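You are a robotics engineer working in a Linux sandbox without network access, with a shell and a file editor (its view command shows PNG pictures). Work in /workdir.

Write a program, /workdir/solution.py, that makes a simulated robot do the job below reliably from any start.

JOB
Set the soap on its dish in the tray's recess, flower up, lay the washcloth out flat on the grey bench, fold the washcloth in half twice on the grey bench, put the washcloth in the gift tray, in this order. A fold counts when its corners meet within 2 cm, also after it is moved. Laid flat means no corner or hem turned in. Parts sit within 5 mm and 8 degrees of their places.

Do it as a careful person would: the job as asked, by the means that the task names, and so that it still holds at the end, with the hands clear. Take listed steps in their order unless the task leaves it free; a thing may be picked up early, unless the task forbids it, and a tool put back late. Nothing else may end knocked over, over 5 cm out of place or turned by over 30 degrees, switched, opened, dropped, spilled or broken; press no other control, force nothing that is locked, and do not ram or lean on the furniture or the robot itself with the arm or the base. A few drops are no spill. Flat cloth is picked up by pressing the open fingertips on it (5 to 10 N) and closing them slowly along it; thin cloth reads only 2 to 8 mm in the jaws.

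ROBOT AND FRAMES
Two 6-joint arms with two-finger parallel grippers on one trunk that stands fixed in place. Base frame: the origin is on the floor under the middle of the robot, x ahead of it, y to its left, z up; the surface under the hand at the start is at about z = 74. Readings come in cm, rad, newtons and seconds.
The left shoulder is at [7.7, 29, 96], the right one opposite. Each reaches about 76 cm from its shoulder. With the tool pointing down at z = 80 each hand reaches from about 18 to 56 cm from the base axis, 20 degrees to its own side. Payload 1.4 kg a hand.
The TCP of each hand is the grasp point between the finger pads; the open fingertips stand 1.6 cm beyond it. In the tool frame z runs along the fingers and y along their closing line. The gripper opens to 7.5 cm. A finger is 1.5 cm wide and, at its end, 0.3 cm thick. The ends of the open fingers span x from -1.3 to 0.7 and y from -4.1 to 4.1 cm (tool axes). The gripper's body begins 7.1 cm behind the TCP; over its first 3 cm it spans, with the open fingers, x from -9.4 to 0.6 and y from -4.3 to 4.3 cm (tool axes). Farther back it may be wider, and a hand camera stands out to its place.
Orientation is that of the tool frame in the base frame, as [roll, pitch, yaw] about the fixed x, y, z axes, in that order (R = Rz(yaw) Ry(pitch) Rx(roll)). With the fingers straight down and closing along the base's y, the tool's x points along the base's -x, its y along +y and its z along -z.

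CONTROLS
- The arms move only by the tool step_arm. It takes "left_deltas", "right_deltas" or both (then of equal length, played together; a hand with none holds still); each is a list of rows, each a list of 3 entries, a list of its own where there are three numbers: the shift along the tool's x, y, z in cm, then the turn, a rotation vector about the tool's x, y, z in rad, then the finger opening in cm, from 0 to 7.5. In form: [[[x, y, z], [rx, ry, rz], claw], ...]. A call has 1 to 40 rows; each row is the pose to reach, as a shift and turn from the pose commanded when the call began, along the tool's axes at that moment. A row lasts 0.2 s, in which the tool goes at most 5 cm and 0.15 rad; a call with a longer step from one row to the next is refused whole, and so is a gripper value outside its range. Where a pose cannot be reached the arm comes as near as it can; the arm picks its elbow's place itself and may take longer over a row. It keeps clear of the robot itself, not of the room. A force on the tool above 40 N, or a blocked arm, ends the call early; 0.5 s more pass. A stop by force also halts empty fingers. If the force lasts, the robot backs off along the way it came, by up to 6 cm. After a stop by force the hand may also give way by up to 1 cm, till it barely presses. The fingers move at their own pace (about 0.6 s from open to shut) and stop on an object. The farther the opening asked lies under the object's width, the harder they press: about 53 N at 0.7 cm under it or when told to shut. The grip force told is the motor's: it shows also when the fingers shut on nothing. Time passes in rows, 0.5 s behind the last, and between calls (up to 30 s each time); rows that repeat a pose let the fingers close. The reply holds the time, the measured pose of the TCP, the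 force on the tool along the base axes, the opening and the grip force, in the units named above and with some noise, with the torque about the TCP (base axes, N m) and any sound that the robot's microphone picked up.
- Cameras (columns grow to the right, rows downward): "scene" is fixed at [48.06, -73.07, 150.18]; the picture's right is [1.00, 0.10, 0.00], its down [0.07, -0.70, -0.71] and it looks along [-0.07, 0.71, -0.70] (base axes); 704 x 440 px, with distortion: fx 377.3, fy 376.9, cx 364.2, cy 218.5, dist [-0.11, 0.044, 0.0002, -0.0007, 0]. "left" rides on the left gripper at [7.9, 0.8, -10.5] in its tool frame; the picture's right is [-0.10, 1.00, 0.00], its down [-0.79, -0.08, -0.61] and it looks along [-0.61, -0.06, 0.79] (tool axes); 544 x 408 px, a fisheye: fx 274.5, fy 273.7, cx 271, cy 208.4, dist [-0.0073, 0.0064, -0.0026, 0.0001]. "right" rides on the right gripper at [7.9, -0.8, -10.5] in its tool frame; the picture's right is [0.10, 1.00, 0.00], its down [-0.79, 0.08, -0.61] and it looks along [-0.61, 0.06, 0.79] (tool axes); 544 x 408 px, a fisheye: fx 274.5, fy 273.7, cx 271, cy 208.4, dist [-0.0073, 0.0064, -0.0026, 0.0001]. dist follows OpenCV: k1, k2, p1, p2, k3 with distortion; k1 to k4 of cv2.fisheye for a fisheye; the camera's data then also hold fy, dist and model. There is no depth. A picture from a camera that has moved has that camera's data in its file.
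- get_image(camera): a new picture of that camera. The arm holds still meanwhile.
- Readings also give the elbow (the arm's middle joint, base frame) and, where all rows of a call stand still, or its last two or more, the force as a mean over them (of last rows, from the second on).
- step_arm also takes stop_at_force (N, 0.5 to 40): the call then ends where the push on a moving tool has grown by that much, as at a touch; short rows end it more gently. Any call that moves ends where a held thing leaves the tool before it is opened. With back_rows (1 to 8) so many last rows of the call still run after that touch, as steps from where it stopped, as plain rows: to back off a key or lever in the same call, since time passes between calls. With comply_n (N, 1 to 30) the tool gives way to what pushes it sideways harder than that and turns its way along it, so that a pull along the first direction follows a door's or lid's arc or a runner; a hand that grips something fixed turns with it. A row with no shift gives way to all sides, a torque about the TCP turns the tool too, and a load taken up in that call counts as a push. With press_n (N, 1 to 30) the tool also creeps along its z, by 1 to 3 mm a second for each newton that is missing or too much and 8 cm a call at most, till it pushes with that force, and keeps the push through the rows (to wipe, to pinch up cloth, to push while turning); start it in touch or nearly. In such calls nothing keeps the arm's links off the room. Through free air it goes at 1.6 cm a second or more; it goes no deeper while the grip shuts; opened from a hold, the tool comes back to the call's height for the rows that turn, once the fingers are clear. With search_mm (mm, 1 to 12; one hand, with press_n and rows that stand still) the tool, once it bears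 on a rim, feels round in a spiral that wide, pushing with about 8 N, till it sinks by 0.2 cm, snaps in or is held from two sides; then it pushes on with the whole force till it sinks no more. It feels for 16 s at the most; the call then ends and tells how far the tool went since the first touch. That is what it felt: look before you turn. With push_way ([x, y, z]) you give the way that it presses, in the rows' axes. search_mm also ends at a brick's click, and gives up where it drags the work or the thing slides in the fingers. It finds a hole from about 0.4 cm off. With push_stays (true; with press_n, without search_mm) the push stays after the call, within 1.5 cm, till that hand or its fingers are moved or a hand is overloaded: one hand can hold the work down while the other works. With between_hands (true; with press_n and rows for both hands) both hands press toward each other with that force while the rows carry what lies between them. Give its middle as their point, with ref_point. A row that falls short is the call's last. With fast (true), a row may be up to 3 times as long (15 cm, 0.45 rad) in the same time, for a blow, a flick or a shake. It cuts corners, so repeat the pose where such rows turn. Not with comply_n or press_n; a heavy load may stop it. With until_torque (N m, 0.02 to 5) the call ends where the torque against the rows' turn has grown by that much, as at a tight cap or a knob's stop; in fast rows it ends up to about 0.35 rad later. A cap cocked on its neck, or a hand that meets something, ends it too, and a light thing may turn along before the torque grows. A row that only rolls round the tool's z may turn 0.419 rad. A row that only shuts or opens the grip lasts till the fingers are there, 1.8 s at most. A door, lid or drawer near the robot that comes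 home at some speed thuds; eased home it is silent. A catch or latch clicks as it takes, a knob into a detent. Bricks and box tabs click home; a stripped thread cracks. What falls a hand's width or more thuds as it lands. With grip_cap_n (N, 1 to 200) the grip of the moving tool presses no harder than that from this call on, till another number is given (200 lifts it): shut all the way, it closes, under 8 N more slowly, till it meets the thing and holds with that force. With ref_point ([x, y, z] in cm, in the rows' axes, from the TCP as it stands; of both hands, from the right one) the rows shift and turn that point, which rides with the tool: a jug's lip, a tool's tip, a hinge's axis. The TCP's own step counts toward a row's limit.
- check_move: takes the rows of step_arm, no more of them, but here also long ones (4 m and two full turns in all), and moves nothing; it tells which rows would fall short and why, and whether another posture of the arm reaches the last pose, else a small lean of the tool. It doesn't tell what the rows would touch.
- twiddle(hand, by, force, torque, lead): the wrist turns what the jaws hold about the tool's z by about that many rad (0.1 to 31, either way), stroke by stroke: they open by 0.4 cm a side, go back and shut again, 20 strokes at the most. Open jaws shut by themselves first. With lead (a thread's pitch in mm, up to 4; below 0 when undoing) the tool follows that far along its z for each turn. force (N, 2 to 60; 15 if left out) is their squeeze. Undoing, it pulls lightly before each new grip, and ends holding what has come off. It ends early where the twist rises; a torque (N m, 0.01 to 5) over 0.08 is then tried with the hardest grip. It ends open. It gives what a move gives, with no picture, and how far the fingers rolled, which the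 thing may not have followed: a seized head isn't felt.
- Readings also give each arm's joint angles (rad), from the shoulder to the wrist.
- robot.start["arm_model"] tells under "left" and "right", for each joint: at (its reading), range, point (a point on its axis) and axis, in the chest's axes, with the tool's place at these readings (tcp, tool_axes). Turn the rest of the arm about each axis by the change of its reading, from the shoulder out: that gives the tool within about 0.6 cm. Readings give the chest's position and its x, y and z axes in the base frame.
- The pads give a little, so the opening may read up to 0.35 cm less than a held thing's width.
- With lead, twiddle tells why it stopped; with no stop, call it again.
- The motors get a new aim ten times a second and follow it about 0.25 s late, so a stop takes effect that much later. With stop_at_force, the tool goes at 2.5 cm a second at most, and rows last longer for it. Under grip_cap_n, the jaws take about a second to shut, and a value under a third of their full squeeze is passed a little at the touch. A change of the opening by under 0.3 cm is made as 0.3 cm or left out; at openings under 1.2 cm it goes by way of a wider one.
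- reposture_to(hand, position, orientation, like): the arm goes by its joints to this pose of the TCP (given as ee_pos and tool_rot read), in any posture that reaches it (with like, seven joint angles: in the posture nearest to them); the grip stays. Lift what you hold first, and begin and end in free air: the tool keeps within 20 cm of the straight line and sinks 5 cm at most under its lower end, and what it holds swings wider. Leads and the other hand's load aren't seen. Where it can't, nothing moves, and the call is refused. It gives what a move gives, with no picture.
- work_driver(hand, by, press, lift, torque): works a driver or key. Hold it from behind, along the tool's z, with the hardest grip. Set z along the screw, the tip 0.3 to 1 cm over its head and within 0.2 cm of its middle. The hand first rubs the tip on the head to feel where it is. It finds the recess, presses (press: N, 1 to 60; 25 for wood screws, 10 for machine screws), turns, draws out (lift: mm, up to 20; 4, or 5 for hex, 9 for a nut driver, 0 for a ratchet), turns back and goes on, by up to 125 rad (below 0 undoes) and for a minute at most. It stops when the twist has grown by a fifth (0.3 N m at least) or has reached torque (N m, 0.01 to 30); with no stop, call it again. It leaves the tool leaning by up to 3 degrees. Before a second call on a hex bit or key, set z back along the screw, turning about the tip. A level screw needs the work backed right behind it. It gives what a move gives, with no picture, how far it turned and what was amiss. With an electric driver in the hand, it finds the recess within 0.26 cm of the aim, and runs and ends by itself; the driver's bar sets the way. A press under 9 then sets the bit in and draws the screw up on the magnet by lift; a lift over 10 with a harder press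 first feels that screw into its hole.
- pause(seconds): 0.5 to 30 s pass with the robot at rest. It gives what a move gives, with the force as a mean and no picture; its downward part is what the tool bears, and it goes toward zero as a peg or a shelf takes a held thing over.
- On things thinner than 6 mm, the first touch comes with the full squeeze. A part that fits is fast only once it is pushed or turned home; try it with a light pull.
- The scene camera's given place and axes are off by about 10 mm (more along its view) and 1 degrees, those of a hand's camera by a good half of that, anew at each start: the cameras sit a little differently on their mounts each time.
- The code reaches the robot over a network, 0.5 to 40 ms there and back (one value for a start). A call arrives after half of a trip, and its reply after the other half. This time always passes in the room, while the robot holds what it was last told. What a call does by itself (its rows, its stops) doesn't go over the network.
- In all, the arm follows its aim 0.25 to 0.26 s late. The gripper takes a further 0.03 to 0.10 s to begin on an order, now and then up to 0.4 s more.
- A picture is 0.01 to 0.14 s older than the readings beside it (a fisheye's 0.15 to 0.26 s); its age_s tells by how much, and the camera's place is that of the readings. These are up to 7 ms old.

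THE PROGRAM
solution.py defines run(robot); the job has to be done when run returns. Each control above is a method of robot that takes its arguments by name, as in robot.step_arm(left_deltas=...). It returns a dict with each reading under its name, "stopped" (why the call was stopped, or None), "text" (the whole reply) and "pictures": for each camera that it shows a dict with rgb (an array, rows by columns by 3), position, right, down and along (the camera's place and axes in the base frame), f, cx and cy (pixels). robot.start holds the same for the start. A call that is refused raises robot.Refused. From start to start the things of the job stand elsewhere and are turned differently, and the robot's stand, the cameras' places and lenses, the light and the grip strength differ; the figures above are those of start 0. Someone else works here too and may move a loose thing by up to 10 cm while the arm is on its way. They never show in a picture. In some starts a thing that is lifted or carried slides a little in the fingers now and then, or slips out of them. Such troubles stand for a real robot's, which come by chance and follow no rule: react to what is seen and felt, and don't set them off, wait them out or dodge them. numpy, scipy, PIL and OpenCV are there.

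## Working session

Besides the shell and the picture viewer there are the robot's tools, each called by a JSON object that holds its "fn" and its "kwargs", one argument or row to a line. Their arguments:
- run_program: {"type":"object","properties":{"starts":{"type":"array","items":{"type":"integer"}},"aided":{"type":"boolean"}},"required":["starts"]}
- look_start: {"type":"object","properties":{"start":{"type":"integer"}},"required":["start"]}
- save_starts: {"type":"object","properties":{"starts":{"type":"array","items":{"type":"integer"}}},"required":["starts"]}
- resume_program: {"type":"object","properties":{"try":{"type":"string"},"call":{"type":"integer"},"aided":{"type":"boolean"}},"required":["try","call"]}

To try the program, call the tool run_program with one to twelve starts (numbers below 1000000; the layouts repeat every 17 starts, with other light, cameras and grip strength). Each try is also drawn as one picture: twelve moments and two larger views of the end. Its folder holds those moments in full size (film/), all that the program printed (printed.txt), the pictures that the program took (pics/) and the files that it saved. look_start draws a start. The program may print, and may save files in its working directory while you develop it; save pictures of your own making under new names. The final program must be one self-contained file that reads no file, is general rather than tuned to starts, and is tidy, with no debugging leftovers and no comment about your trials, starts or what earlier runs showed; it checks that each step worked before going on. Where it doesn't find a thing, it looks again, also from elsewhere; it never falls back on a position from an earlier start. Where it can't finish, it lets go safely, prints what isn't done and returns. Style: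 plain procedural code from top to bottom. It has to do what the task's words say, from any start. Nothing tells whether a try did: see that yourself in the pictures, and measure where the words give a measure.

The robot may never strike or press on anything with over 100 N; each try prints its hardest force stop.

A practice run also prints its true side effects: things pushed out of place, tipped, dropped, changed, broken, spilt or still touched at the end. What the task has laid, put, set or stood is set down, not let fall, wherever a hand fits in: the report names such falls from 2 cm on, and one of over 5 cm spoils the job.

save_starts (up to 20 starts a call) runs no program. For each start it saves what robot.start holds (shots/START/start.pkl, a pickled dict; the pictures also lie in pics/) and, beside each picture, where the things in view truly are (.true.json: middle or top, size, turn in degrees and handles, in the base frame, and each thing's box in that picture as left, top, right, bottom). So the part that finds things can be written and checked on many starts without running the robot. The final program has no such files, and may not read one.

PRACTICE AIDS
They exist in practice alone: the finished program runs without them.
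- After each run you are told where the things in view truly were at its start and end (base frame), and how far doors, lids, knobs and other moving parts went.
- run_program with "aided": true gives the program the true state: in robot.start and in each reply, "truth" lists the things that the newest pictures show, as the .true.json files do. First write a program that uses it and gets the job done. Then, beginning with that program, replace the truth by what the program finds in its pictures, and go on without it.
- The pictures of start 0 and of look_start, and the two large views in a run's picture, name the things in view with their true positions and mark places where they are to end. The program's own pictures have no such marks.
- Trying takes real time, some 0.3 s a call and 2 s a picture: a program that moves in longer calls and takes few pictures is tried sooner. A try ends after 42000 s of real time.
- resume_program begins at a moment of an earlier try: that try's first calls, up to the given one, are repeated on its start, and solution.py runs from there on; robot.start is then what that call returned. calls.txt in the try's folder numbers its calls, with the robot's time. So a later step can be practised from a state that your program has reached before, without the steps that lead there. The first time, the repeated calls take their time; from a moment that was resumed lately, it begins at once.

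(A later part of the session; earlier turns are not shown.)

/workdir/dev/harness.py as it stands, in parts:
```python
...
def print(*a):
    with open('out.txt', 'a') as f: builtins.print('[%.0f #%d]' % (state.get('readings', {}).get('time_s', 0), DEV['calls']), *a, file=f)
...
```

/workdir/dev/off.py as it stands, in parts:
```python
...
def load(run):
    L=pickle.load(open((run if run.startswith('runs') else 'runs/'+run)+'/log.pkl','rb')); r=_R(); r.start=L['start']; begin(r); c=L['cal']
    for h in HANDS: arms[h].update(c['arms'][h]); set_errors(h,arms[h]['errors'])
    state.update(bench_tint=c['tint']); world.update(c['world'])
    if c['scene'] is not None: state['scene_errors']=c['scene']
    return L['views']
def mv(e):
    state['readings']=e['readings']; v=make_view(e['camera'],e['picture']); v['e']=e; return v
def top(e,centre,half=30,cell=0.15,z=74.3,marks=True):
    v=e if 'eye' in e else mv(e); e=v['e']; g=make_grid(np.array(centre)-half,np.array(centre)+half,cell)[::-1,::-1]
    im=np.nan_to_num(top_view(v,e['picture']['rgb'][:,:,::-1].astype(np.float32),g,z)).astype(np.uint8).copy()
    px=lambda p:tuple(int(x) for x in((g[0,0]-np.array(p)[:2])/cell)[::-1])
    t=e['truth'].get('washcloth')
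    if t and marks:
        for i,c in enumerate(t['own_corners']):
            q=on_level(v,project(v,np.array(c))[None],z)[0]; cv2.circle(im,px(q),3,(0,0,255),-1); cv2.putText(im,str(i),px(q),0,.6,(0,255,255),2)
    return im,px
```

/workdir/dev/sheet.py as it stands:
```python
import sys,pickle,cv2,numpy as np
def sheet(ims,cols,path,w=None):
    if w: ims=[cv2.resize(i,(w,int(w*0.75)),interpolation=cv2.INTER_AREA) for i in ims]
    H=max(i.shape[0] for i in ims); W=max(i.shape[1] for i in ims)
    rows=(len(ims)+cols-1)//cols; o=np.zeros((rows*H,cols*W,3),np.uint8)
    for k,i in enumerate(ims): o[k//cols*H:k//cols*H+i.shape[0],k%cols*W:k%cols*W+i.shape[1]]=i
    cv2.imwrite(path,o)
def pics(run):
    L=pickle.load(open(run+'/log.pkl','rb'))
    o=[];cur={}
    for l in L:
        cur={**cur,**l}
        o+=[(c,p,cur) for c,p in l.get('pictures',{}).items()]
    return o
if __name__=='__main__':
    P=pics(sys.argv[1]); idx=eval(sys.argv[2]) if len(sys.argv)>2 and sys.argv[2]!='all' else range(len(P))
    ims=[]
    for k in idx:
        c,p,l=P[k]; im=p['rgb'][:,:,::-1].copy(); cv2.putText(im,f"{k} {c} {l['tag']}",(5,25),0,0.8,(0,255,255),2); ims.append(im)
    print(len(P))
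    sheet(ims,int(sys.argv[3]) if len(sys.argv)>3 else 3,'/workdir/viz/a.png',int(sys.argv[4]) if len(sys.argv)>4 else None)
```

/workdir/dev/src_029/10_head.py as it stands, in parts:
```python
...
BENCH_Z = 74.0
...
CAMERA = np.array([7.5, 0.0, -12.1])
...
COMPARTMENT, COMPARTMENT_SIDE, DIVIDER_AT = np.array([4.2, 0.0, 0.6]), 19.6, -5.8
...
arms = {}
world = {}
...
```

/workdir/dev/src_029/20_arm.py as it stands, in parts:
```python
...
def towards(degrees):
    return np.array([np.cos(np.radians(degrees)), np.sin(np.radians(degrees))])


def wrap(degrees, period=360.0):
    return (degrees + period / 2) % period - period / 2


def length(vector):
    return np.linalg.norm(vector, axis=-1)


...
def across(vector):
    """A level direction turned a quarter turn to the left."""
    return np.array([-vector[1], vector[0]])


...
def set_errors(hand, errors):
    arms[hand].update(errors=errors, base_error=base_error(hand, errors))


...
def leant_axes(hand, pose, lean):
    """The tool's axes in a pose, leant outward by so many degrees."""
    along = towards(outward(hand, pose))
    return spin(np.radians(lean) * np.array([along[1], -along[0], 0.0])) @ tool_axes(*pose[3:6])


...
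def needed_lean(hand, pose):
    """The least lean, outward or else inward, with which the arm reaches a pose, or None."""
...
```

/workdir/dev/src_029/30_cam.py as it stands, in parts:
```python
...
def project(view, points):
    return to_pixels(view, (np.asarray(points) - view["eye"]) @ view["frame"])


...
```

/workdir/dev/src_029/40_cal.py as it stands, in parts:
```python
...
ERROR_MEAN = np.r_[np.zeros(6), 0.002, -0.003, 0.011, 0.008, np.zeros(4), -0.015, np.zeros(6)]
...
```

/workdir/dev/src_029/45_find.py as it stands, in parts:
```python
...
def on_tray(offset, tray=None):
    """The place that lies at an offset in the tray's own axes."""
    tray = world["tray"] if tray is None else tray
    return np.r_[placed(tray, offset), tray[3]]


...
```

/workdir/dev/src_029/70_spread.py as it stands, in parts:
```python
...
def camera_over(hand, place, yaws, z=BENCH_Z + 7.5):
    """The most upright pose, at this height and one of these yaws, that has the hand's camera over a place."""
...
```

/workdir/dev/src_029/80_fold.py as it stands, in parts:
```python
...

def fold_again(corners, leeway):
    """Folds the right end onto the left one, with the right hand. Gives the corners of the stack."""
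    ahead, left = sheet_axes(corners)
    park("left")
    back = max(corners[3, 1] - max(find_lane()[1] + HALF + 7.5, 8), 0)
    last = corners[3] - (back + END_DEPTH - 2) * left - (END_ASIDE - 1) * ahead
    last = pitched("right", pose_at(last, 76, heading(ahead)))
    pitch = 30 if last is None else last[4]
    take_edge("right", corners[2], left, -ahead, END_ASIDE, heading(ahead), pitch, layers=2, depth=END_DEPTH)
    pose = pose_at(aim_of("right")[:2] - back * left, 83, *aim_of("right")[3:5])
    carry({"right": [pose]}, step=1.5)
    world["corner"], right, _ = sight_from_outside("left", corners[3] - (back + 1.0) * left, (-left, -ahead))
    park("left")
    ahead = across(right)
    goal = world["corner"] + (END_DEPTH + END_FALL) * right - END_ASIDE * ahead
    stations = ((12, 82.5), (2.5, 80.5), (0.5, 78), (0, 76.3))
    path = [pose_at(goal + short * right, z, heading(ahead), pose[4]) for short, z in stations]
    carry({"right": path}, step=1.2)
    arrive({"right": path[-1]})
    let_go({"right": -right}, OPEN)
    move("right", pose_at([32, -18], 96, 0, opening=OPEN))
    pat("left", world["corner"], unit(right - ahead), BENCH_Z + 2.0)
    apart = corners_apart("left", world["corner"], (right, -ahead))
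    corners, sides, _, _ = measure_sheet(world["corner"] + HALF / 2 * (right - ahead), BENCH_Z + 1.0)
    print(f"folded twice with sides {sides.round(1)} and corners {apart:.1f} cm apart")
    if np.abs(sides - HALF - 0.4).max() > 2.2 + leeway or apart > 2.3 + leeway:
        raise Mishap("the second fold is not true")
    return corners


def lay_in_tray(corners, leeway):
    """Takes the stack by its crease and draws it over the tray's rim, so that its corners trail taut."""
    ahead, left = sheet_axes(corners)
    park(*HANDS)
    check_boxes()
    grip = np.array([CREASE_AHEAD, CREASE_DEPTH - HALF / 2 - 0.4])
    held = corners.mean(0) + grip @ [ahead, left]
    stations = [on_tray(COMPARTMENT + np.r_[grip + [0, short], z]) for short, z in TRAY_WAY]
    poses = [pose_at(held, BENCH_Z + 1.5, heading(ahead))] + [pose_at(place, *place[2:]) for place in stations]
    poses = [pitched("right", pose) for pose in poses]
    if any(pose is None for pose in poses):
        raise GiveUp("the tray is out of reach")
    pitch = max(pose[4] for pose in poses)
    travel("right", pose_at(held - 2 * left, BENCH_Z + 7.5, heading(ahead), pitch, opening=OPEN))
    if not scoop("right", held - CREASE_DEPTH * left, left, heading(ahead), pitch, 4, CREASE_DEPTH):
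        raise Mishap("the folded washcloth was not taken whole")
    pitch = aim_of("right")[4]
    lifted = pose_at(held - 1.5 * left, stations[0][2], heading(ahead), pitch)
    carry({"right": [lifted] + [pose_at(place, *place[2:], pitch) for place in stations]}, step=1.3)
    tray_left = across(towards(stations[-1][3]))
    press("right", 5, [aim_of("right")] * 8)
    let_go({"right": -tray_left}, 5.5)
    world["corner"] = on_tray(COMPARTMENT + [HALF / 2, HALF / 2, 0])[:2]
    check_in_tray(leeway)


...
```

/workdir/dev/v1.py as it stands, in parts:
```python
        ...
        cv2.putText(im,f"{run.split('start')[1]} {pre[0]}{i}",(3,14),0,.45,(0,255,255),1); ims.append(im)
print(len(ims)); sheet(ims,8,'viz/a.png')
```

```bash
cd /workdir; for s in 301 302 303 304 305 306 307 308 309 310 311 312; do echo == $s; grep -v "^the \(dish\|soap\)" runs/029_start$s/printed.txt | cut -c1-170 | tail -12; done; ls runs/029_start301 runs/029_start301/pics | head -80
```

```text
== 301
the cloth trails 27.3 cm
the cloth trails 36.2 cm
the next corner makes 92 degrees, 26.3 cm from the held one
laid out with sides [29.6 29.5 25.3 29.8], straying 3.2 cm, blunt by 0.4 cm
laid out with sides [29.5 27.6 27.  29.9], straying 2.8 cm, blunt by 0.4 cm
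laid out with sides [29.6 30.1 28.6 29.8], straying 0.9 cm, blunt by 0.7 cm
folded once with sides [15.  30.7 15.1 30.4], straying 0.7 cm, blunt by 0.8 cm
folded twice with sides [15.4 15.  15.8 15.7] and corners 1.3 cm apart
laid in with sides [15.9 14.7 16.4 14.9], straying 0.7 cm, blunt by 1.1 cm
all done
== 302
the cloth trails 35.4 cm
the next corner makes 93 degrees, 26.3 cm from the held one
laid out with sides [29.7 28.6 28.9 30. ], straying 0.8 cm, blunt by 0.4 cm
laid out with sides [29.5 29.6 29.6 30. ], straying 0.5 cm, blunt by 0.4 cm
folded once with sides [14.8 30.  14.4 30.5], straying 0.4 cm, blunt by 0.6 cm
folded twice with sides [16.2 14.4 15.8 15.5] and corners 1.3 cm apart
laid in with sides [16.5 14.  15.9 15.5], straying 0.8 cm, blunt by 1.0 cm
all done
== 303
the cloth trails 35.7 cm
the next corner makes 95 degrees, 25.8 cm from the held one
laid out with sides [29.5 29.1 28.9 30.1], straying 0.7 cm, blunt by 0.5 cm
laid out with sides [29.7 29.5 29.4 30.1], straying 0.6 cm, blunt by 0.5 cm
folded once with sides [15.1 30.4 14.8 30.2], straying 0.7 cm, blunt by 0.8 cm
folded twice with sides [15.9 14.9 15.8 15.6] and corners 1.4 cm apart
laid in with sides [16.1 14.7 16.1 15.5], straying 0.9 cm, blunt by 1.2 cm
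all done
== 304
the cloth trails 37.0 cm
the next corner makes 94 degrees, 26.3 cm from the held one
laid out with sides [29.4 29.3 29.2 30.1], straying 0.7 cm, blunt by 0.5 cm
laid out with sides [29.6 29.9 29.6 30.2], straying 0.5 cm, blunt by 0.5 cm
folded once with sides [14.7 29.9 14.6 30.7], straying 0.5 cm, blunt by 0.8 cm
folded twice with sides [16.5 14.4 15.9 15.4] and corners 1.7 cm apart
laid in with sides [16.9 14.7 16.3 15. ], straying 0.7 cm, blunt by 1.0 cm
all done
== 305
laid out with sides [29.7 27.2 31.6 18.8], straying 0.8 cm, blunt by 1.0 cm
laid out with sides [29.7 26.7 30.6 18.9], straying 0.5 cm, blunt by 0.5 cm
starting over with the washcloth: the washcloth did not come to lie flat
the cloth trails 29.0 cm
the cloth trails 35.3 cm
the next corner makes 93 degrees, 26.6 cm from the held one
laid out with sides [29.3 28.5 29.5 30.2], straying 0.6 cm, blunt by 0.5 cm
laid out with sides [29.4 29.9 29.6 29.8], straying 0.6 cm, blunt by 0.5 cm
folded once with sides [14.5 30.  14.6 30.6], straying 0.4 cm, blunt by 0.6 cm
folded twice with sides [15.8 15.1 16.  15.4] and corners 1.9 cm apart
laid in with sides [17.3 14.7 16.3 14.4], straying 1.2 cm, blunt by 1.5 cm
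all done
== 306
the cloth trails 34.9 cm
the next corner makes 94 degrees, 26.0 cm from the held one
laid out with sides [29.3 27.7 28.9 30.4], straying 1.0 cm, blunt by 1.5 cm
laid out with sides [29.6 29.4 29.4 30.3], straying 0.6 cm, blunt by 0.5 cm
folded once with sides [15.  31.  15.3 30.1], straying 0.9 cm, blunt by 0.8 cm
folded twice with sides [14.8 15.1 16.  15.6] and corners 1.9 cm apart
laid in with sides [15.8 14.6 17.3 14.9], straying 0.8 cm, blunt by 1.2 cm
all done
== 307
the cloth trails 36.6 cm
the next corner makes 101 degrees, 25.6 cm from the held one
laid out with sides [29.6 28.9 29.3 30.1], straying 0.7 cm, blunt by 0.5 cm
laid out with sides [29.5 29.7 29.8 30.1], straying 0.5 cm, blunt by 0.5 cm
folded once with sides [14.7 30.1 14.8 30.7], straying 0.5 cm, blunt by 0.7 cm
folded twice with sides [16.1 14.4 15.8 15.5] and corners 1.3 cm apart
laid in with sides [16.5 15.  15.5 15.7], straying 1.4 cm, blunt by 1.8 cm
all done
== 308
the cloth trails 31.5 cm
the next corner makes 93 degrees, 24.7 cm from the held one
laid out with sides [30.  27.9 28.4 30.4], straying 0.8 cm, blunt by 0.5 cm
laid out with sides [30.2 29.7 29.1 30.2], straying 0.7 cm, blunt by 0.4 cm
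folded once with sides [15.  30.5 15.  30.4], straying 0.7 cm, blunt by 0.8 cm
folded twice with sides [14.8 14.8 15.9 16.2] and corners 2.1 cm apart
laid in with sides [14.6 14.6 15.8 16. ], straying 0.7 cm, blunt by 0.8 cm
all done
== 309
the cloth trails 33.5 cm
the next corner makes 94 degrees, 25.5 cm from the held one
laid out with sides [29.7 28.9 29.  30.1], straying 0.8 cm, blunt by 0.5 cm
laid out with sides [29.6 29.6 29.3 30.2], straying 0.5 cm, blunt by 0.6 cm
folded once with sides [14.9 30.2 15.  29.9], straying 0.8 cm, blunt by 1.0 cm
folded twice with sides [15.4 15.2 15.9 15.7] and corners 1.2 cm apart
laid in with sides [15.5 14.5 15.9 15.2], straying 1.0 cm, blunt by 1.3 cm
all done
== 310
the cloth trails 37.0 cm
the next corner makes 95 degrees, 25.1 cm from the held one
laid out with sides [29.5 28.  28.3 30.1], straying 0.8 cm, blunt by 0.5 cm
laid out with sides [29.4 28.9 28.9 30.1], straying 0.6 cm, blunt by 0.5 cm
folded once with sides [14.8 30.7 14.2 29.9], straying 0.8 cm, blunt by 0.7 cm
folded twice with sides [15.7 14.2 16.  15.2] and corners 1.4 cm apart
laid in with sides [16.  13.9 15.7 14.9], straying 0.8 cm, blunt by 1.0 cm
all done
== 311
folded once with sides [14.8 30.  15.2 30.1], straying 0.6 cm, blunt by 0.8 cm
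folded twice with sides [15.3 13.7 15.9 16.2] and corners 2.7 cm apart
starting over with the washcloth: the second fold is not true
the cloth trails 13.3 cm
the cloth trails 35.6 cm
the next corner makes 88 degrees, 28.0 cm from the held one
laid out with sides [29.6 28.9 28.9 30.1], straying 0.7 cm, blunt by 0.4 cm
laid out with sides [29.6 29.8 29.7 30. ], straying 0.7 cm, blunt by 0.4 cm
folded once with sides [15.  30.2 15.  30.4], straying 0.7 cm, blunt by 1.0 cm
folded twice with sides [15.7 14.8 16.2 15.4] and corners 1.0 cm apart
laid in with sides [15.9 15.1 16.6 14.8], straying 0.9 cm, blunt by 1.3 cm
all done
== 312
starting over with the dish: the right hand does not reach [ 48. -42.  79.  98.]
the cloth trails 36.8 cm
the next corner makes 94 degrees, 26.1 cm from the held one
laid out with sides [29.1 28.1 28.6 30.2], straying 0.8 cm, blunt by 0.5 cm
laid out with sides [29.5 29.8 29.5 30. ], straying 0.4 cm, blunt by 0.5 cm
folded once with sides [14.9 30.5 14.8 30.3], straying 0.4 cm, blunt by 0.6 cm
folded twice with sides [15.9 14.2 15.9 15.7] and corners 1.3 cm apart
laid in with sides [17.2 13.7 16.7 14.6], straying 1.1 cm, blunt by 1.2 cm
all done
runs/029_start301:
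calls.txt
film
film.png
pics
printed.txt
solution.py

runs/029_start301/pics:
000_left.json
000_left.png
000_right.json
000_right.png
000_scene.json
000_scene.png
002_scene.json
002_scene.png
003_scene.json
003_scene.png
006_left.json
006_left.png
010_left.json
010_left.png
014_left.json
014_left.png
017_left.json
017_left.png
021_left.json
021_left.png
025_left.json
025_left.png
028_left.json
028_left.png
032_left.json
032_left.png
035_left.json
035_left.png
040_right.json
040_right.png
044_right.json
044_right.png
048_right.json
048_right.png
051_right.json
051_right.png
055_right.json
055_right.png
059_right.json
059_right.png
062_right.json
062_right.png
066_right.json
066_right.png
069_right.json
069_right.png
073_scene.json
073_scene.png
074_scene.json
074_scene.png
077_left.json
077_left.png
082_left.json
082_left.png
086_left.json
086_left.png
097_left.json
097_left.png
104_scene.json
104_scene.png
105_scene.json
105_scene.png
108_left.json
108_left.png
114_right.json
114_right.png
132_scene.json
132_scene.png
133_scene.json
133_scene.png
136_left.json
```

```bash
cd /workdir; python3 dev/tr.py '024*,025*' 2>&1 | cut -c1-260; cat dev/s2.sh; for r in runs/024* runs/025*; do echo -n "$r "; grep -h "FOLD1\|FOLDED\|INTRAY" $r/out.txt | tail -3 | sed 's/^\[[^]]*\]//' | tr '\n' ' '; echo; done | cut -c1-290
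```

```text
024_start0 gap 1.34 [1.34, 1.22, 1.2] dy [-0.2 -0.3 -0.3] dx [0.  0.1 0.7] pose [-6.4 -8.8  0.4] [-7. 31. 23.] from [ -8.  -12.5] tray -7 D [-0.4  1.6] [0.3 1.3]
024_start10 gap 1.27 [1.27, 1.25, 1.23] dy [0.3 0.1 0.1] dx [-0.4 -0.2 -0.3] pose [ -6.5 -10.1   0.5] [ 1. -2. 22.] from [ -6.1 -13.1] tray -2 D [-0.   1.2] [-0.3  1.3]
024_start11 gap 1.33 [1.33, 1.26, 1.26] dy [0.5 0.5 0.6] dx [0.1 0.3 0.4] pose [-7.  -9.6  0.3] [ 1. -1. 22.] from [ -6.7 -12.8] tray 7 D [-0.5  0.2] [-0.1  0.8]
024_start13 gap 1.3 [1.3, 1.17, 1.17] dy [0.3 0.1 0.1] dx [-0.5 -0.2 -0.1] pose [-6.5 -9.3  0.4] [-1.  3. 22.] from [ -6.4 -12.7] tray 6 D [0.1 1.1] [-0.   1.2]
024_start14 gap 1.42 [1.42, 1.28, 1.28] dy [ 0.1 -0.3 -0.2] dx [0.1 0.2 0.2] pose [-6.2 -9.3  0.1] [ 1.  6. 22.] from [ -6.2 -12.4] tray 7 D [-0.4  0.7] [-0.2  0.5]
024_start2 gap 1.33 [1.33, 1.26, 1.26] dy [ 0.1 -0.2 -0.1] dx [ 0.   0.  -0.1] pose [-6.8 -9.7  0.4] [-1.  3. 22.] from [ -6.7 -12.7] tray 1 D [-1.  1.] [-1.1  0.9]
024_start3 gap 1.15 [1.15, 1.15, 1.15] dy [0.9 0.7 0.6] dx [0.1 0.2 0.4] pose [-7.  -9.1  0.3] [-2. 10. 22.] from [ -7.3 -12.4] tray -15 D [-0.7  0.4] [-0.3  1. ]
024_start4 gap 1.21 [1.21, 1.17, 1.13] dy [ 0.4  0.1 -0.3] dx [-0.1  0.1  0.3] pose [-6.  -9.2  0.5] [-1. 19. 22.] from [ -6.9 -12.7] tray -13 D [-0.7  1. ] [-0.4  0.7]
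024_start6 gap 1.33 [1.33, 1.29, 1.29] dy [0.1 0.3 0.3] dx [-0.2  0.3  0.6] pose [-5.8 -8.7 -0. ] [-6. 31. 23.] from [ -7.2 -12.1] tray 7 D [0.3 0.8] [0.9 1.1]
024_start7 gap 1.21 [1.21, 1.14, 1.12] dy [ 0.3  0.  -0.2] dx [0.  0.  0.1] pose [-6.  -9.4  0.5] [ 2.  7. 22.] from [ -5.9 -12.5] tray -6 D [0.1 0.9] [0.2 0.7]
024_start8 gap 1.12 [1.12, 1.12, 1.12] dy [0.5 0.2 0.4] dx [ 0.  -0.2  0.3] pose [-5.6 -9.1  0.2] [-1. 24. 23.] from [ -6.5 -12.6] tray 22 D [0.1 0.6] [0.4 1. ]
024_start9 gap 1.42 [1.42, 1.35, 1.35] dy [ 0.1 -0.2 -0.2] dx [ 0.  -0.1  0.1] pose [ -6.9 -10.    0.4] [-1. -1. 22.] from [ -6.7 -13. ] tray -1 D [0.1 1. ] [0.2 0.8]
025_start102 gap 1.34 [1.34, 1.21, 1.21, 1.21] dy [-0.3  0.  -0.1] dx [-0.2 -0.2  0.1] pose [-5.3 -9.5  0.5] [-2. 32. 23.] from [ -6.5 -13.2] tray -7 D [0.  1.8] [0.1 1.7]
025_start103 gap 1.07 [1.07, 1.07, 1.04, 1.07] dy [1.2 0.8 0.9] dx [0.6 0.7 0.7] pose [-6.1 -9.8  0.5] [ 3.  3. 22.] from [ -5.8 -12.9] tray 15 D [-0.6 -0. ] [0.1 0.9]
025_start106 gap 1.32 [1.32, 1.26, 1.26, 1.26] dy [0.5 0.4 0.4] dx [0.2 0.4 0.4] pose [-5.9 -9.   0.5] [ 2. 17. 22.] from [ -6.2 -12.3] tray -13 D [-1.5  0.3] [-1.1  0.7]
025_start107 gap 1.22 [1.22, 1.19, 1.19, 1.19] dy [ 0.4  0.2 -0.1] dx [-0.3 -0.3 -0.4] pose [ -5.2 -10.2   0.4] [ 3.  3. 22.] from [ -5.  -13.3] tray 0 D [0.6 1.4] [0.2 1.3]
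025_start108 gap 1.25 [1.25, 1.2, 1.2, 1.2] dy [0.4 0.4 0.4] dx [0.  0.4 0.6] pose [-5.1 -9.2  0.3] [ 0. 28. 22.] from [ -6.2 -12.7] tray 7 D [0.1 0.9] [0.7 1.3]
025_start110 gap 1.23 [1.23, 1.19, 1.15, 1.19] dy [ 0.3 -0.5 -0.3] dx [0.2 0.3 0.4] pose [-5.5 -9.2  0.4] [ 2. 23. 23.] from [ -6.  -12.8] tray 22 D [-0.2  0.5] [0.2 0.2]
025_start114 gap 1.1 [1.1, 1.06, 1.06, 1.1] dy [1.2 1.4 1.4] dx [0.  0.1 0.5] pose [-5.5 -9.1  0.6] [-1. 21. 23.] from [ -6.2 -12.6] tray -5 D [-0.2  0.3] [0.3 1.7]
025_start115 gap 1.44 [1.44, 1.29, 1.29, 1.29] dy [0.2 0.2 0.2] dx [0.1 0.5 0.7] pose [ -6.7 -10.    0.3] [ 2.  3. 22.] from [ -6.5 -13. ] tray 6 D [-1.4  0.2] [-0.7  0.4]
025_start116 gap 1.24 [1.24, 1.19, 1.17, 1.17] dy [ 0.2 -0.2 -0.5] dx [0.1 0.4 0.7] pose [-6.5 -9.3  0.3] [ 0.  6. 22.] from [ -6.5 -12.5] tray 7 D [-0.1  0.7] [0.6 0.2]
025_start116 gap 1.33 [1.33, 1.29, 1.29, 1.29] dy [ 0.  -0.2 -0.1] dx [0.2 0.2 0.5] pose [-6.7 -9.3  0.2] [-2.  5. 22.] from [ -6.8 -12.3] tray 7 D [0.1 0.5] [0.6 0.4]
025_start117 gap 1.03 [1.03, 0.91, 0.91, 0.91] dy [0.6 0.7 1. ] dx [-0.4 -0.2  0.2] pose [-6.7 -9.1  0.5] [-2. 10. 22.] from [ -6.9 -12.4] tray -11 D [-1.5 -0.2] [-1.3  0.8]
025_start118 gap 1.29 [1.29, 1.17, 1.17, 1.16] dy [ 0.2  0.  -0.2] dx [0.3 0.5 0.4] pose [ -5.9 -10.4   0.4] [ 2. 12. 21.] from [ -6.  -13.5] tray 1 D [-0.7  0.9] [-0.3  0.7]
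r=$1; shift; for s in "$@"; do echo "== $s"; grep -E 'trails|next corner|laid out|folded|laid in|FOLDED|INTRAY|OVER|starting over|Trace|Error|STOPPED|stopped|done|corners lie' runs/${r}_start$s/out.txt | sed -e 's/the cloth trails/tr/; s/starting over with the washcloth/XX/; s/with sides//; s/straying/st/; s/ cm//g; s/blunt by/bl/; s/the next corner makes/nc/; s/from the held one//; s/ #[0-9]*\]/]/' | cut -c1-130 | tr '\n' '|'; echo; done
runs/024_start0  FOLDED [[-0.3, 0.3, 0.6], [-0.7, 0.5, 1.2], [-0.4, 1.6, 2.0]] spread 1.68  INTRAY [[-0.3, 0.1, 0.6], [-0.6, 0.2, 1.2], [0.3, 1.3, 2.1]] spread 1.39 ok True at [6.6 8. ] top 78.3 
runs/024_start10  FOLDED [[0.0, -0.3, 0.7], [-0.1, -0.0, 1.3], [-0.0, 1.2, 2.1]] spread 1.5  INTRAY [[-0.4, 0.0, 0.7], [-0.3, 0.1, 1.3], [-0.3, 1.3, 2.2]] spread 1.36 ok True at [7.1 7.6] top 78.5 
runs/024_start11  FOLDED [[-0.7, -0.6, 0.5], [0.1, -0.3, 1.1], [-0.5, 0.2, 2.0]] spread 0.92  INTRAY [[-0.6, -0.1, 0.6], [0.4, 0.2, 1.1], [-0.1, 0.8, 1.9]] spread 1.02 ok True at [8.2 6.9] top 78.6 
runs/024_start13  FOLDED [[-0.0, -0.4, 0.6], [-0.0, -0.1, 1.2], [0.1, 1.1, 1.9]] spread 1.5  INTRAY [[-0.5, -0.1, 0.6], [-0.2, -0.0, 1.2], [-0.0, 1.2, 1.9]] spread 1.34 ok True at [6.8 7.2] top 78.5 
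runs/024_start14  FOLDED [[0.0, -0.5, 0.7], [-0.3, -0.3, 1.3], [-0.4, 0.7, 2.0]] spread 1.26  INTRAY [[0.1, -0.4, 0.6], [-0.1, -0.6, 1.2], [-0.2, 0.5, 2.0]] spread 1.1 ok True at [7.7 7. ] top 78.5 
runs/024_start2  FOLDED [[0.1, -0.2, 0.7], [-0.6, -0.4, 1.3], [-1.0, 1.0, 2.1]] spread 1.63  INTRAY [[0.1, -0.1, 0.7], [-0.6, -0.6, 1.2], [-1.1, 0.9, 2.2]] spread 1.58 ok True at [6.8 7.1] top 78.7 
runs/024_start3  FOLDED [[-0.4, -0.4, 0.6], [-0.6, -0.7, 1.1], [-0.7, 0.4, 1.9]] spread 1.1  INTRAY [[-0.3, 0.5, 0.6], [-0.4, 0.0, 1.2], [-0.3, 1.0, 2.0]] spread 1.08 ok True at [6.9 7.6] top 78.7 
runs/024_start4  FOLDED [[-0.4, -0.2, 0.6], [-0.5, -0.2, 1.1], [-0.7, 1.0, 2.1]] spread 1.24  INTRAY [[-0.5, 0.2, 0.6], [-0.4, -0.1, 1.2], [-0.4, 0.7, 2.2]] spread 0.85 ok True at [5.2 7.7] top 78.7 
runs/024_start6  FOLDED [[0.1, -0.4, 0.6], [0.4, -0.2, 1.2], [0.3, 0.8, 2.1]] spread 1.2  INTRAY [[-0.1, -0.3, 0.6], [0.7, 0.1, 1.2], [0.9, 1.1, 2.2]] spread 1.7 ok True at [7.2 7.5] top 78.3 
runs/024_start7  FOLDED [[-0.4, -0.6, 0.6], [0.5, -0.2, 1.1], [0.1, 0.9, 2.0]] spread 1.58  INTRAY [[-0.4, -0.3, 0.5], [0.5, -0.2, 1.1], [0.2, 0.7, 2.0]] spread 1.12 ok True at [5.8 7.6] top 78.5 
runs/024_start8  FOLDED [[-0.3, -0.5, 0.6], [0.3, -0.3, 1.2], [0.1, 0.6, 2.1]] spread 1.17  INTRAY [[-0.3, -0.0, 0.6], [0.1, -0.1, 1.2], [0.4, 1.0, 2.2]] spread 1.22 ok True at [7.6 7.4] top 78.4 
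runs/024_start9  FOLDED [[-0.4, -0.5, 0.6], [-0.1, -0.3, 1.1], [0.1, 1.0, 2.0]] spread 1.58  INTRAY [[-0.4, -0.4, 0.5], [-0.2, -0.5, 1.1], [0.2, 0.8, 2.0]] spread 1.36 ok True at [7.5 7.2] top 78.6 
runs/025_start102  FOLD1 [ 0.  -0.4  1. ] [0.3 1.1 1. ]  FOLDED [[0.0, 0.4, 0.6], [-0.2, 0.5, 1.2], [0.0, 1.8, 2.1]] spread 1.8  INTRAY [[-0.2, 0.1, 0.6], [-0.4, 0.5, 1.2], [0.1, 1.7, 2.0]] spread 1.7 at [ 0.1 -0. ] top 78.6 
runs/025_start103  FOLD1 [-0.4  0.8  0.7] [0.7 1.4 1. ]  FOLDED [[-0.3, -0.8, 0.6], [0.1, -0.4, 1.2], [-0.6, -0.0, 2.2]] spread 0.89  INTRAY [[0.3, 0.4, 0.6], [0.8, 0.4, 1.1], [0.1, 0.9, 2.1]] spread 0.92 at [0.5 0.4] top 78.5 
runs/025_start105 
runs/025_start106  FOLD1 [0.  0.7 0.9] [1.  1.  1.3]  FOLDED [[0.0, -0.6, 0.7], [-1.0, -1.0, 1.2], [-1.5, 0.3, 2.1]] spread 1.8  INTRAY [[0.2, -0.1, 0.6], [-0.6, -0.6, 1.1], [-1.1, 0.7, 2.1]] spread 1.49 at [-0.1 -0.4] top 78.5 
runs/025_start107  FOLD1 [-0.3 -0.1  1. ] [0.4 1.1 1.2]  FOLDED [[-0.3, 0.1, 0.6], [0.3, 0.0, 1.0], [0.6, 1.4, 2.0]] spread 1.64  INTRAY [[-0.6, 0.5, 0.6], [0.0, 0.2, 1.0], [0.2, 1.3, 2.1]] spread 1.32 at [-0.5 -0.5] top 78.6 
runs/025_start108  FOLD1 [0.1 0.4 0.9] [0.  0.8 1.1]  FOLDED [[0.0, -0.4, 0.6], [-0.4, -0.3, 1.2], [0.1, 0.9, 1.9]] spread 1.3  INTRAY [[0.0, 0.0, 0.6], [-0.0, 0.1, 1.2], [0.7, 1.3, 1.9]] spread 1.5 at [0.5 0.4] top 78.3 
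runs/025_start110  FOLD1 [-0.3  0.7  1.1] [0.4 1.1 1.1]  FOLDED [[-0.3, -0.5, 0.5], [-0.4, -0.7, 1.1], [-0.2, 0.5, 1.9]] spread 1.22  INTRAY [[-0.1, -0.2, 0.5], [-0.1, -1.2, 1.1], [0.2, 0.2, 1.9]] spread 1.44 at [ 0.4 -0. ] top 78.2 
runs/025_start114  FOLD1 [-0.6  0.6  0.9] [1.  1.7 0.9]  FOLDED [[-0.6, -0.7, 0.6], [0.7, 0.3, 0.9], [-0.2, 0.3, 1.9]] spread 1.64  INTRAY [[-0.6, 0.5, 0.7], [0.8, 1.7, 0.7], [0.3, 1.7, 1.8]] spread 1.9 at [ 0.7 -0. ] top 78.4 
runs/025_start115  FOLD1 [-0.3  0.7  0.9] [0.9 1.2 1. ]  FOLDED [[-0.4, -0.6, 0.6], [-0.8, -0.9, 1.2], [-1.4, 0.2, 1.9]] spread 1.41  INTRAY [[-0.3, -0.4, 0.5], [-0.3, -0.7, 1.1], [-0.7, 0.4, 1.9]] spread 1.22 at [0.3 0.8] top 78.5 
runs/025_start116  FOLD1 [-0.4  0.5  0.4] [0.9 1.3 0.5]  FOLDED [[-0.4, -0.6, 0.4], [0.6, -0.5, 1.0], [0.1, 0.5, 1.7]] spread 1.21  INTRAY [[-0.2, -0.6, 0.5], [0.8, -0.7, 0.9], [0.6, 0.4, 1.6]] spread 1.27 at [0.5 0.1] top 78.4 
runs/025_start117  FOLD1 [-0.2  1.   0.6] [1.5 1.3 1.3]  FOLDED [[-0.2, -1.0, 0.5], [0.1, -0.9, 1.1], [-1.5, -0.2, 1.9]] spread 1.75  INTRAY [[-0.6, -0.4, 0.6], [-0.1, -0.2, 1.1], [-1.3, 0.8, 1.8]] spread 1.53 at [0.1 0.4] top 78.8 
runs/025_start118  FOLD1 [-0.2  0.5  0.9] [0.8 0.8 1. ]  FOLDED [[-0.2, -0.3, 0.6], [-0.4, -0.4, 1.2], [-0.7, 0.9, 2.1]] spread 1.33  INTRAY [[0.1, -0.1, 0.6], [0.1, -0.4, 1.2], [-0.3, 0.7, 2.2]] spread 1.17 at [0.5 0.8] top 78.6 
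```

```bash
cd /workdir; cat > /tmp/t1.py <<'E'
import sys; sys.path.insert(0,'/workdir/dev')
from off import *
import json
V=load('025_start102')
set_errors('right',ERROR_MEAN)
for s in range(17):
    t=json.load(open(glob.glob(f'shots/{s}/pics/*scene.true.json')[0]))
    t=t['things'] if isinstance(t,dict) else t
    t=[x for x in t if 'tray' in x['name']][0]
    tray=np.r_[t['centre'][:2],74,wrap(t['yaw'],180)]; world['tray']=tray
    c=on_tray(COMPARTMENT+[7.3,7.3,0])[:2]; ahead=towards(tray[3]); left=across(ahead)
    out=[]
    for name,place,yaws in (('a',c+5*left,tray[3]-np.arange(60,121,15)),('b',c+6*left-3*ahead,tray[3]-np.arange(60,121,15)),('c',c+5*left-5*ahead,tray[3]-np.arange(30,61,15))):
        try:
            p=camera_over('right',place,yaws,BENCH_Z+9.5); lean=needed_lean('right',p); cam=p[:3]+leant_axes('right',p,lean)@CAMERA
            out.append(f"{name}: yaw {p[3]-tray[3]:.0f} lean {lean:.0f} cam {np.r_[(cam[:2]-c)@np.c_[ahead,left],cam[2]-74.6].round(1)}")
        except Mishap as e: out.append('none')
    print(s,tray.round(0),c.round(0),round(length(c-arms['right']['base'][:2])),' | '.join(out))
E
python3 /tmp/t1.py
```

```text
0 [ 56. -31.  74.  -7.] [ 68. -26.] 62 a: yaw -105 lean 31 cam [-0.8  5.5 20.9] | b: yaw -105 lean 20 cam [-3.5  6.3 21.4] | c: yaw -60 lean 44 cam [-5.9  5.6 15.8]
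1 [ 48. -36.  74.  15.] [ 57. -25.] 52 a: yaw -120 lean 0 cam [-0.  5. 21.] | b: yaw -105 lean 0 cam [-3.  6. 21.] | c: yaw -60 lean 16 cam [-5.1  5.4 19.1]
2 [ 39. -31.  74.   2.] [ 50. -23.] 45 a: yaw -75 lean 0 cam [ 0.  5. 21.] | b: yaw -60 lean 0 cam [-3.  6. 21.] | c: yaw -45 lean 0 cam [-5.  5. 21.]
3 [ 47. -32.  74. -15.] [ 60. -28.] 54 a: yaw -105 lean 0 cam [-0.9  4.6 21. ] | b: yaw -90 lean 0 cam [-3.  6. 21.] | c: yaw -60 lean 16 cam [-5.3  5.3 20.1]
4 [ 48. -22.  74. -12.] [ 61. -17.] 56 a: yaw -90 lean 12 cam [-0.5  5.  21.3] | b: yaw -90 lean 4 cam [-3.   6.1 21.2] | c: yaw -60 lean 20 cam [-5.3  5.4 20.1]
5 [ 48. -32.  74.   0.] [ 59. -24.] 53 a: yaw -105 lean 0 cam [ 0.  5. 21.] | b: yaw -105 lean 0 cam [-3.  6. 21.] | c: yaw -60 lean 16 cam [-5.3  5.4 19.6]
6 [ 58. -40.  74.   8.] [ 68. -31.] 62 a: yaw -120 lean 29 cam [-0.2  5.7 20.7] | b: yaw -120 lean 16 cam [-3.4  6.4 21.2] | c: yaw -60 lean 49 cam [-5.3  5.7 13.3]
7 [ 42. -22.  74.  -6.] [ 54. -16.] 50 a: yaw -90 lean 0 cam [ 0.  5. 21.] | b: yaw -75 lean 0 cam [-3.  6. 21.] | c: yaw -60 lean 0 cam [-5.  5. 21.]
8 [ 54. -41.  74.  22.] [ 62. -30.] 56 a: yaw -120 lean 10 cam [-0.   5.3 20.9] | b: yaw -120 lean 0 cam [-3.  6. 21.] | c: yaw -60 lean 31 cam [-5.2  5.5 16.1]
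9 [ 43. -36.  74.  -1.] [ 54. -29.] 48 a: yaw -90 lean 0 cam [-0.  5. 21.] | b: yaw -75 lean 0 cam [-3.  6. 21.] | c: yaw -60 lean 0 cam [-5.  5. 21.]
10 [ 43. -30.  74.  -2.] [ 54. -23.] 49 a: yaw -90 lean 0 cam [-0.  5. 21.] | b: yaw -75 lean 0 cam [-3.  6. 21.] | c: yaw -60 lean 0 cam [-5.  5. 21.]
11 [ 47. -40.  74.   7.] [ 58. -31.] 52 a: yaw -120 lean 0 cam [ 0.  5. 21.] | b: yaw -105 lean 0 cam [-3.  6. 21.] | c: yaw -60 lean 16 cam [-5.1  5.4 19.2]
12 [ 53. -29.  74.  -5.] [ 65. -23.] 59 a: yaw -105 lean 20 cam [-0.4  5.4 21.4] | b: yaw -105 lean 9 cam [-3.   6.2 21.4] | c: yaw -60 lean 34 cam [-5.6  5.6 17.5]
13 [ 47. -36.  74.   6.] [ 58. -28.] 52 a: yaw -105 lean 0 cam [-0.  5. 21.] | b: yaw -90 lean 0 cam [-3.  6. 21.] | c: yaw -60 lean 15 cam [-5.   5.4 19.5]
14 [ 51. -36.  74.   8.] [ 61. -27.] 55 a: yaw -120 lean 0 cam [-0.  5. 21.] | b: yaw -120 lean 0 cam [-3.  6. 21.] | c: yaw -60 lean 27 cam [-5.   5.5 17.7]
15 [ 48. -33.  74. -11.] [ 61. -28.] 55 a: yaw -105 lean 1 cam [-0.2  5.  21.1] | b: yaw -105 lean 0 cam [-3.  6. 21.] | c: yaw -60 lean 18 cam [-5.6  5.3 19.7]
16 [ 49. -27.  74.   1.] [ 60. -19.] 55 a: yaw -105 lean 5 cam [-0.2  5.1 21.2] | b: yaw -105 lean 0 cam [-3.  6. 21.] | c: yaw -60 lean 22 cam [-5.5  5.4 19.1]
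```

```bash
cd /workdir; cat > /tmp/t2.py <<'E'
import sys; sys.path.insert(0,'/workdir/dev')
from off import *
ims=[]
for run in ['025_start102','025_start106','025_start114','025_start117','025_start103','025_start110']:
    V=load(run)
    es=[e for e in V if e['who'].endswith('fold_again') and e['camera']=='left'][-1:]+[e for e in V if e['who'].endswith('check_in_tray')][-1:]
    for e in es:
        v=mv(e); C=np.array(e['truth']['washcloth']['own_corners']); p=project(v,C); m=p.mean(0).astype(int)
        im=cv2.copyMakeBorder(e['picture']['rgb'][:,:,::-1],100,100,100,100,0)[m[1]+40:m[1]+160,m[0]+30:m[0]+170]
        im=cv2.resize(im,None,fx=2.7,fy=2.7,interpolation=cv2.INTER_CUBIC)
        for q in p: cv2.circle(im,tuple(((q-m+[70,60])*2.7).astype(int).tolist()),2,(0,0,255),-1)
        cv2.putText(im,run[9:],(3,14),0,.5,(0,255,255),1); ims.append(im)
sheet(ims,4,'viz/a.png')
E
python3 /tmp/t2.py
```

```text
(no output)
```

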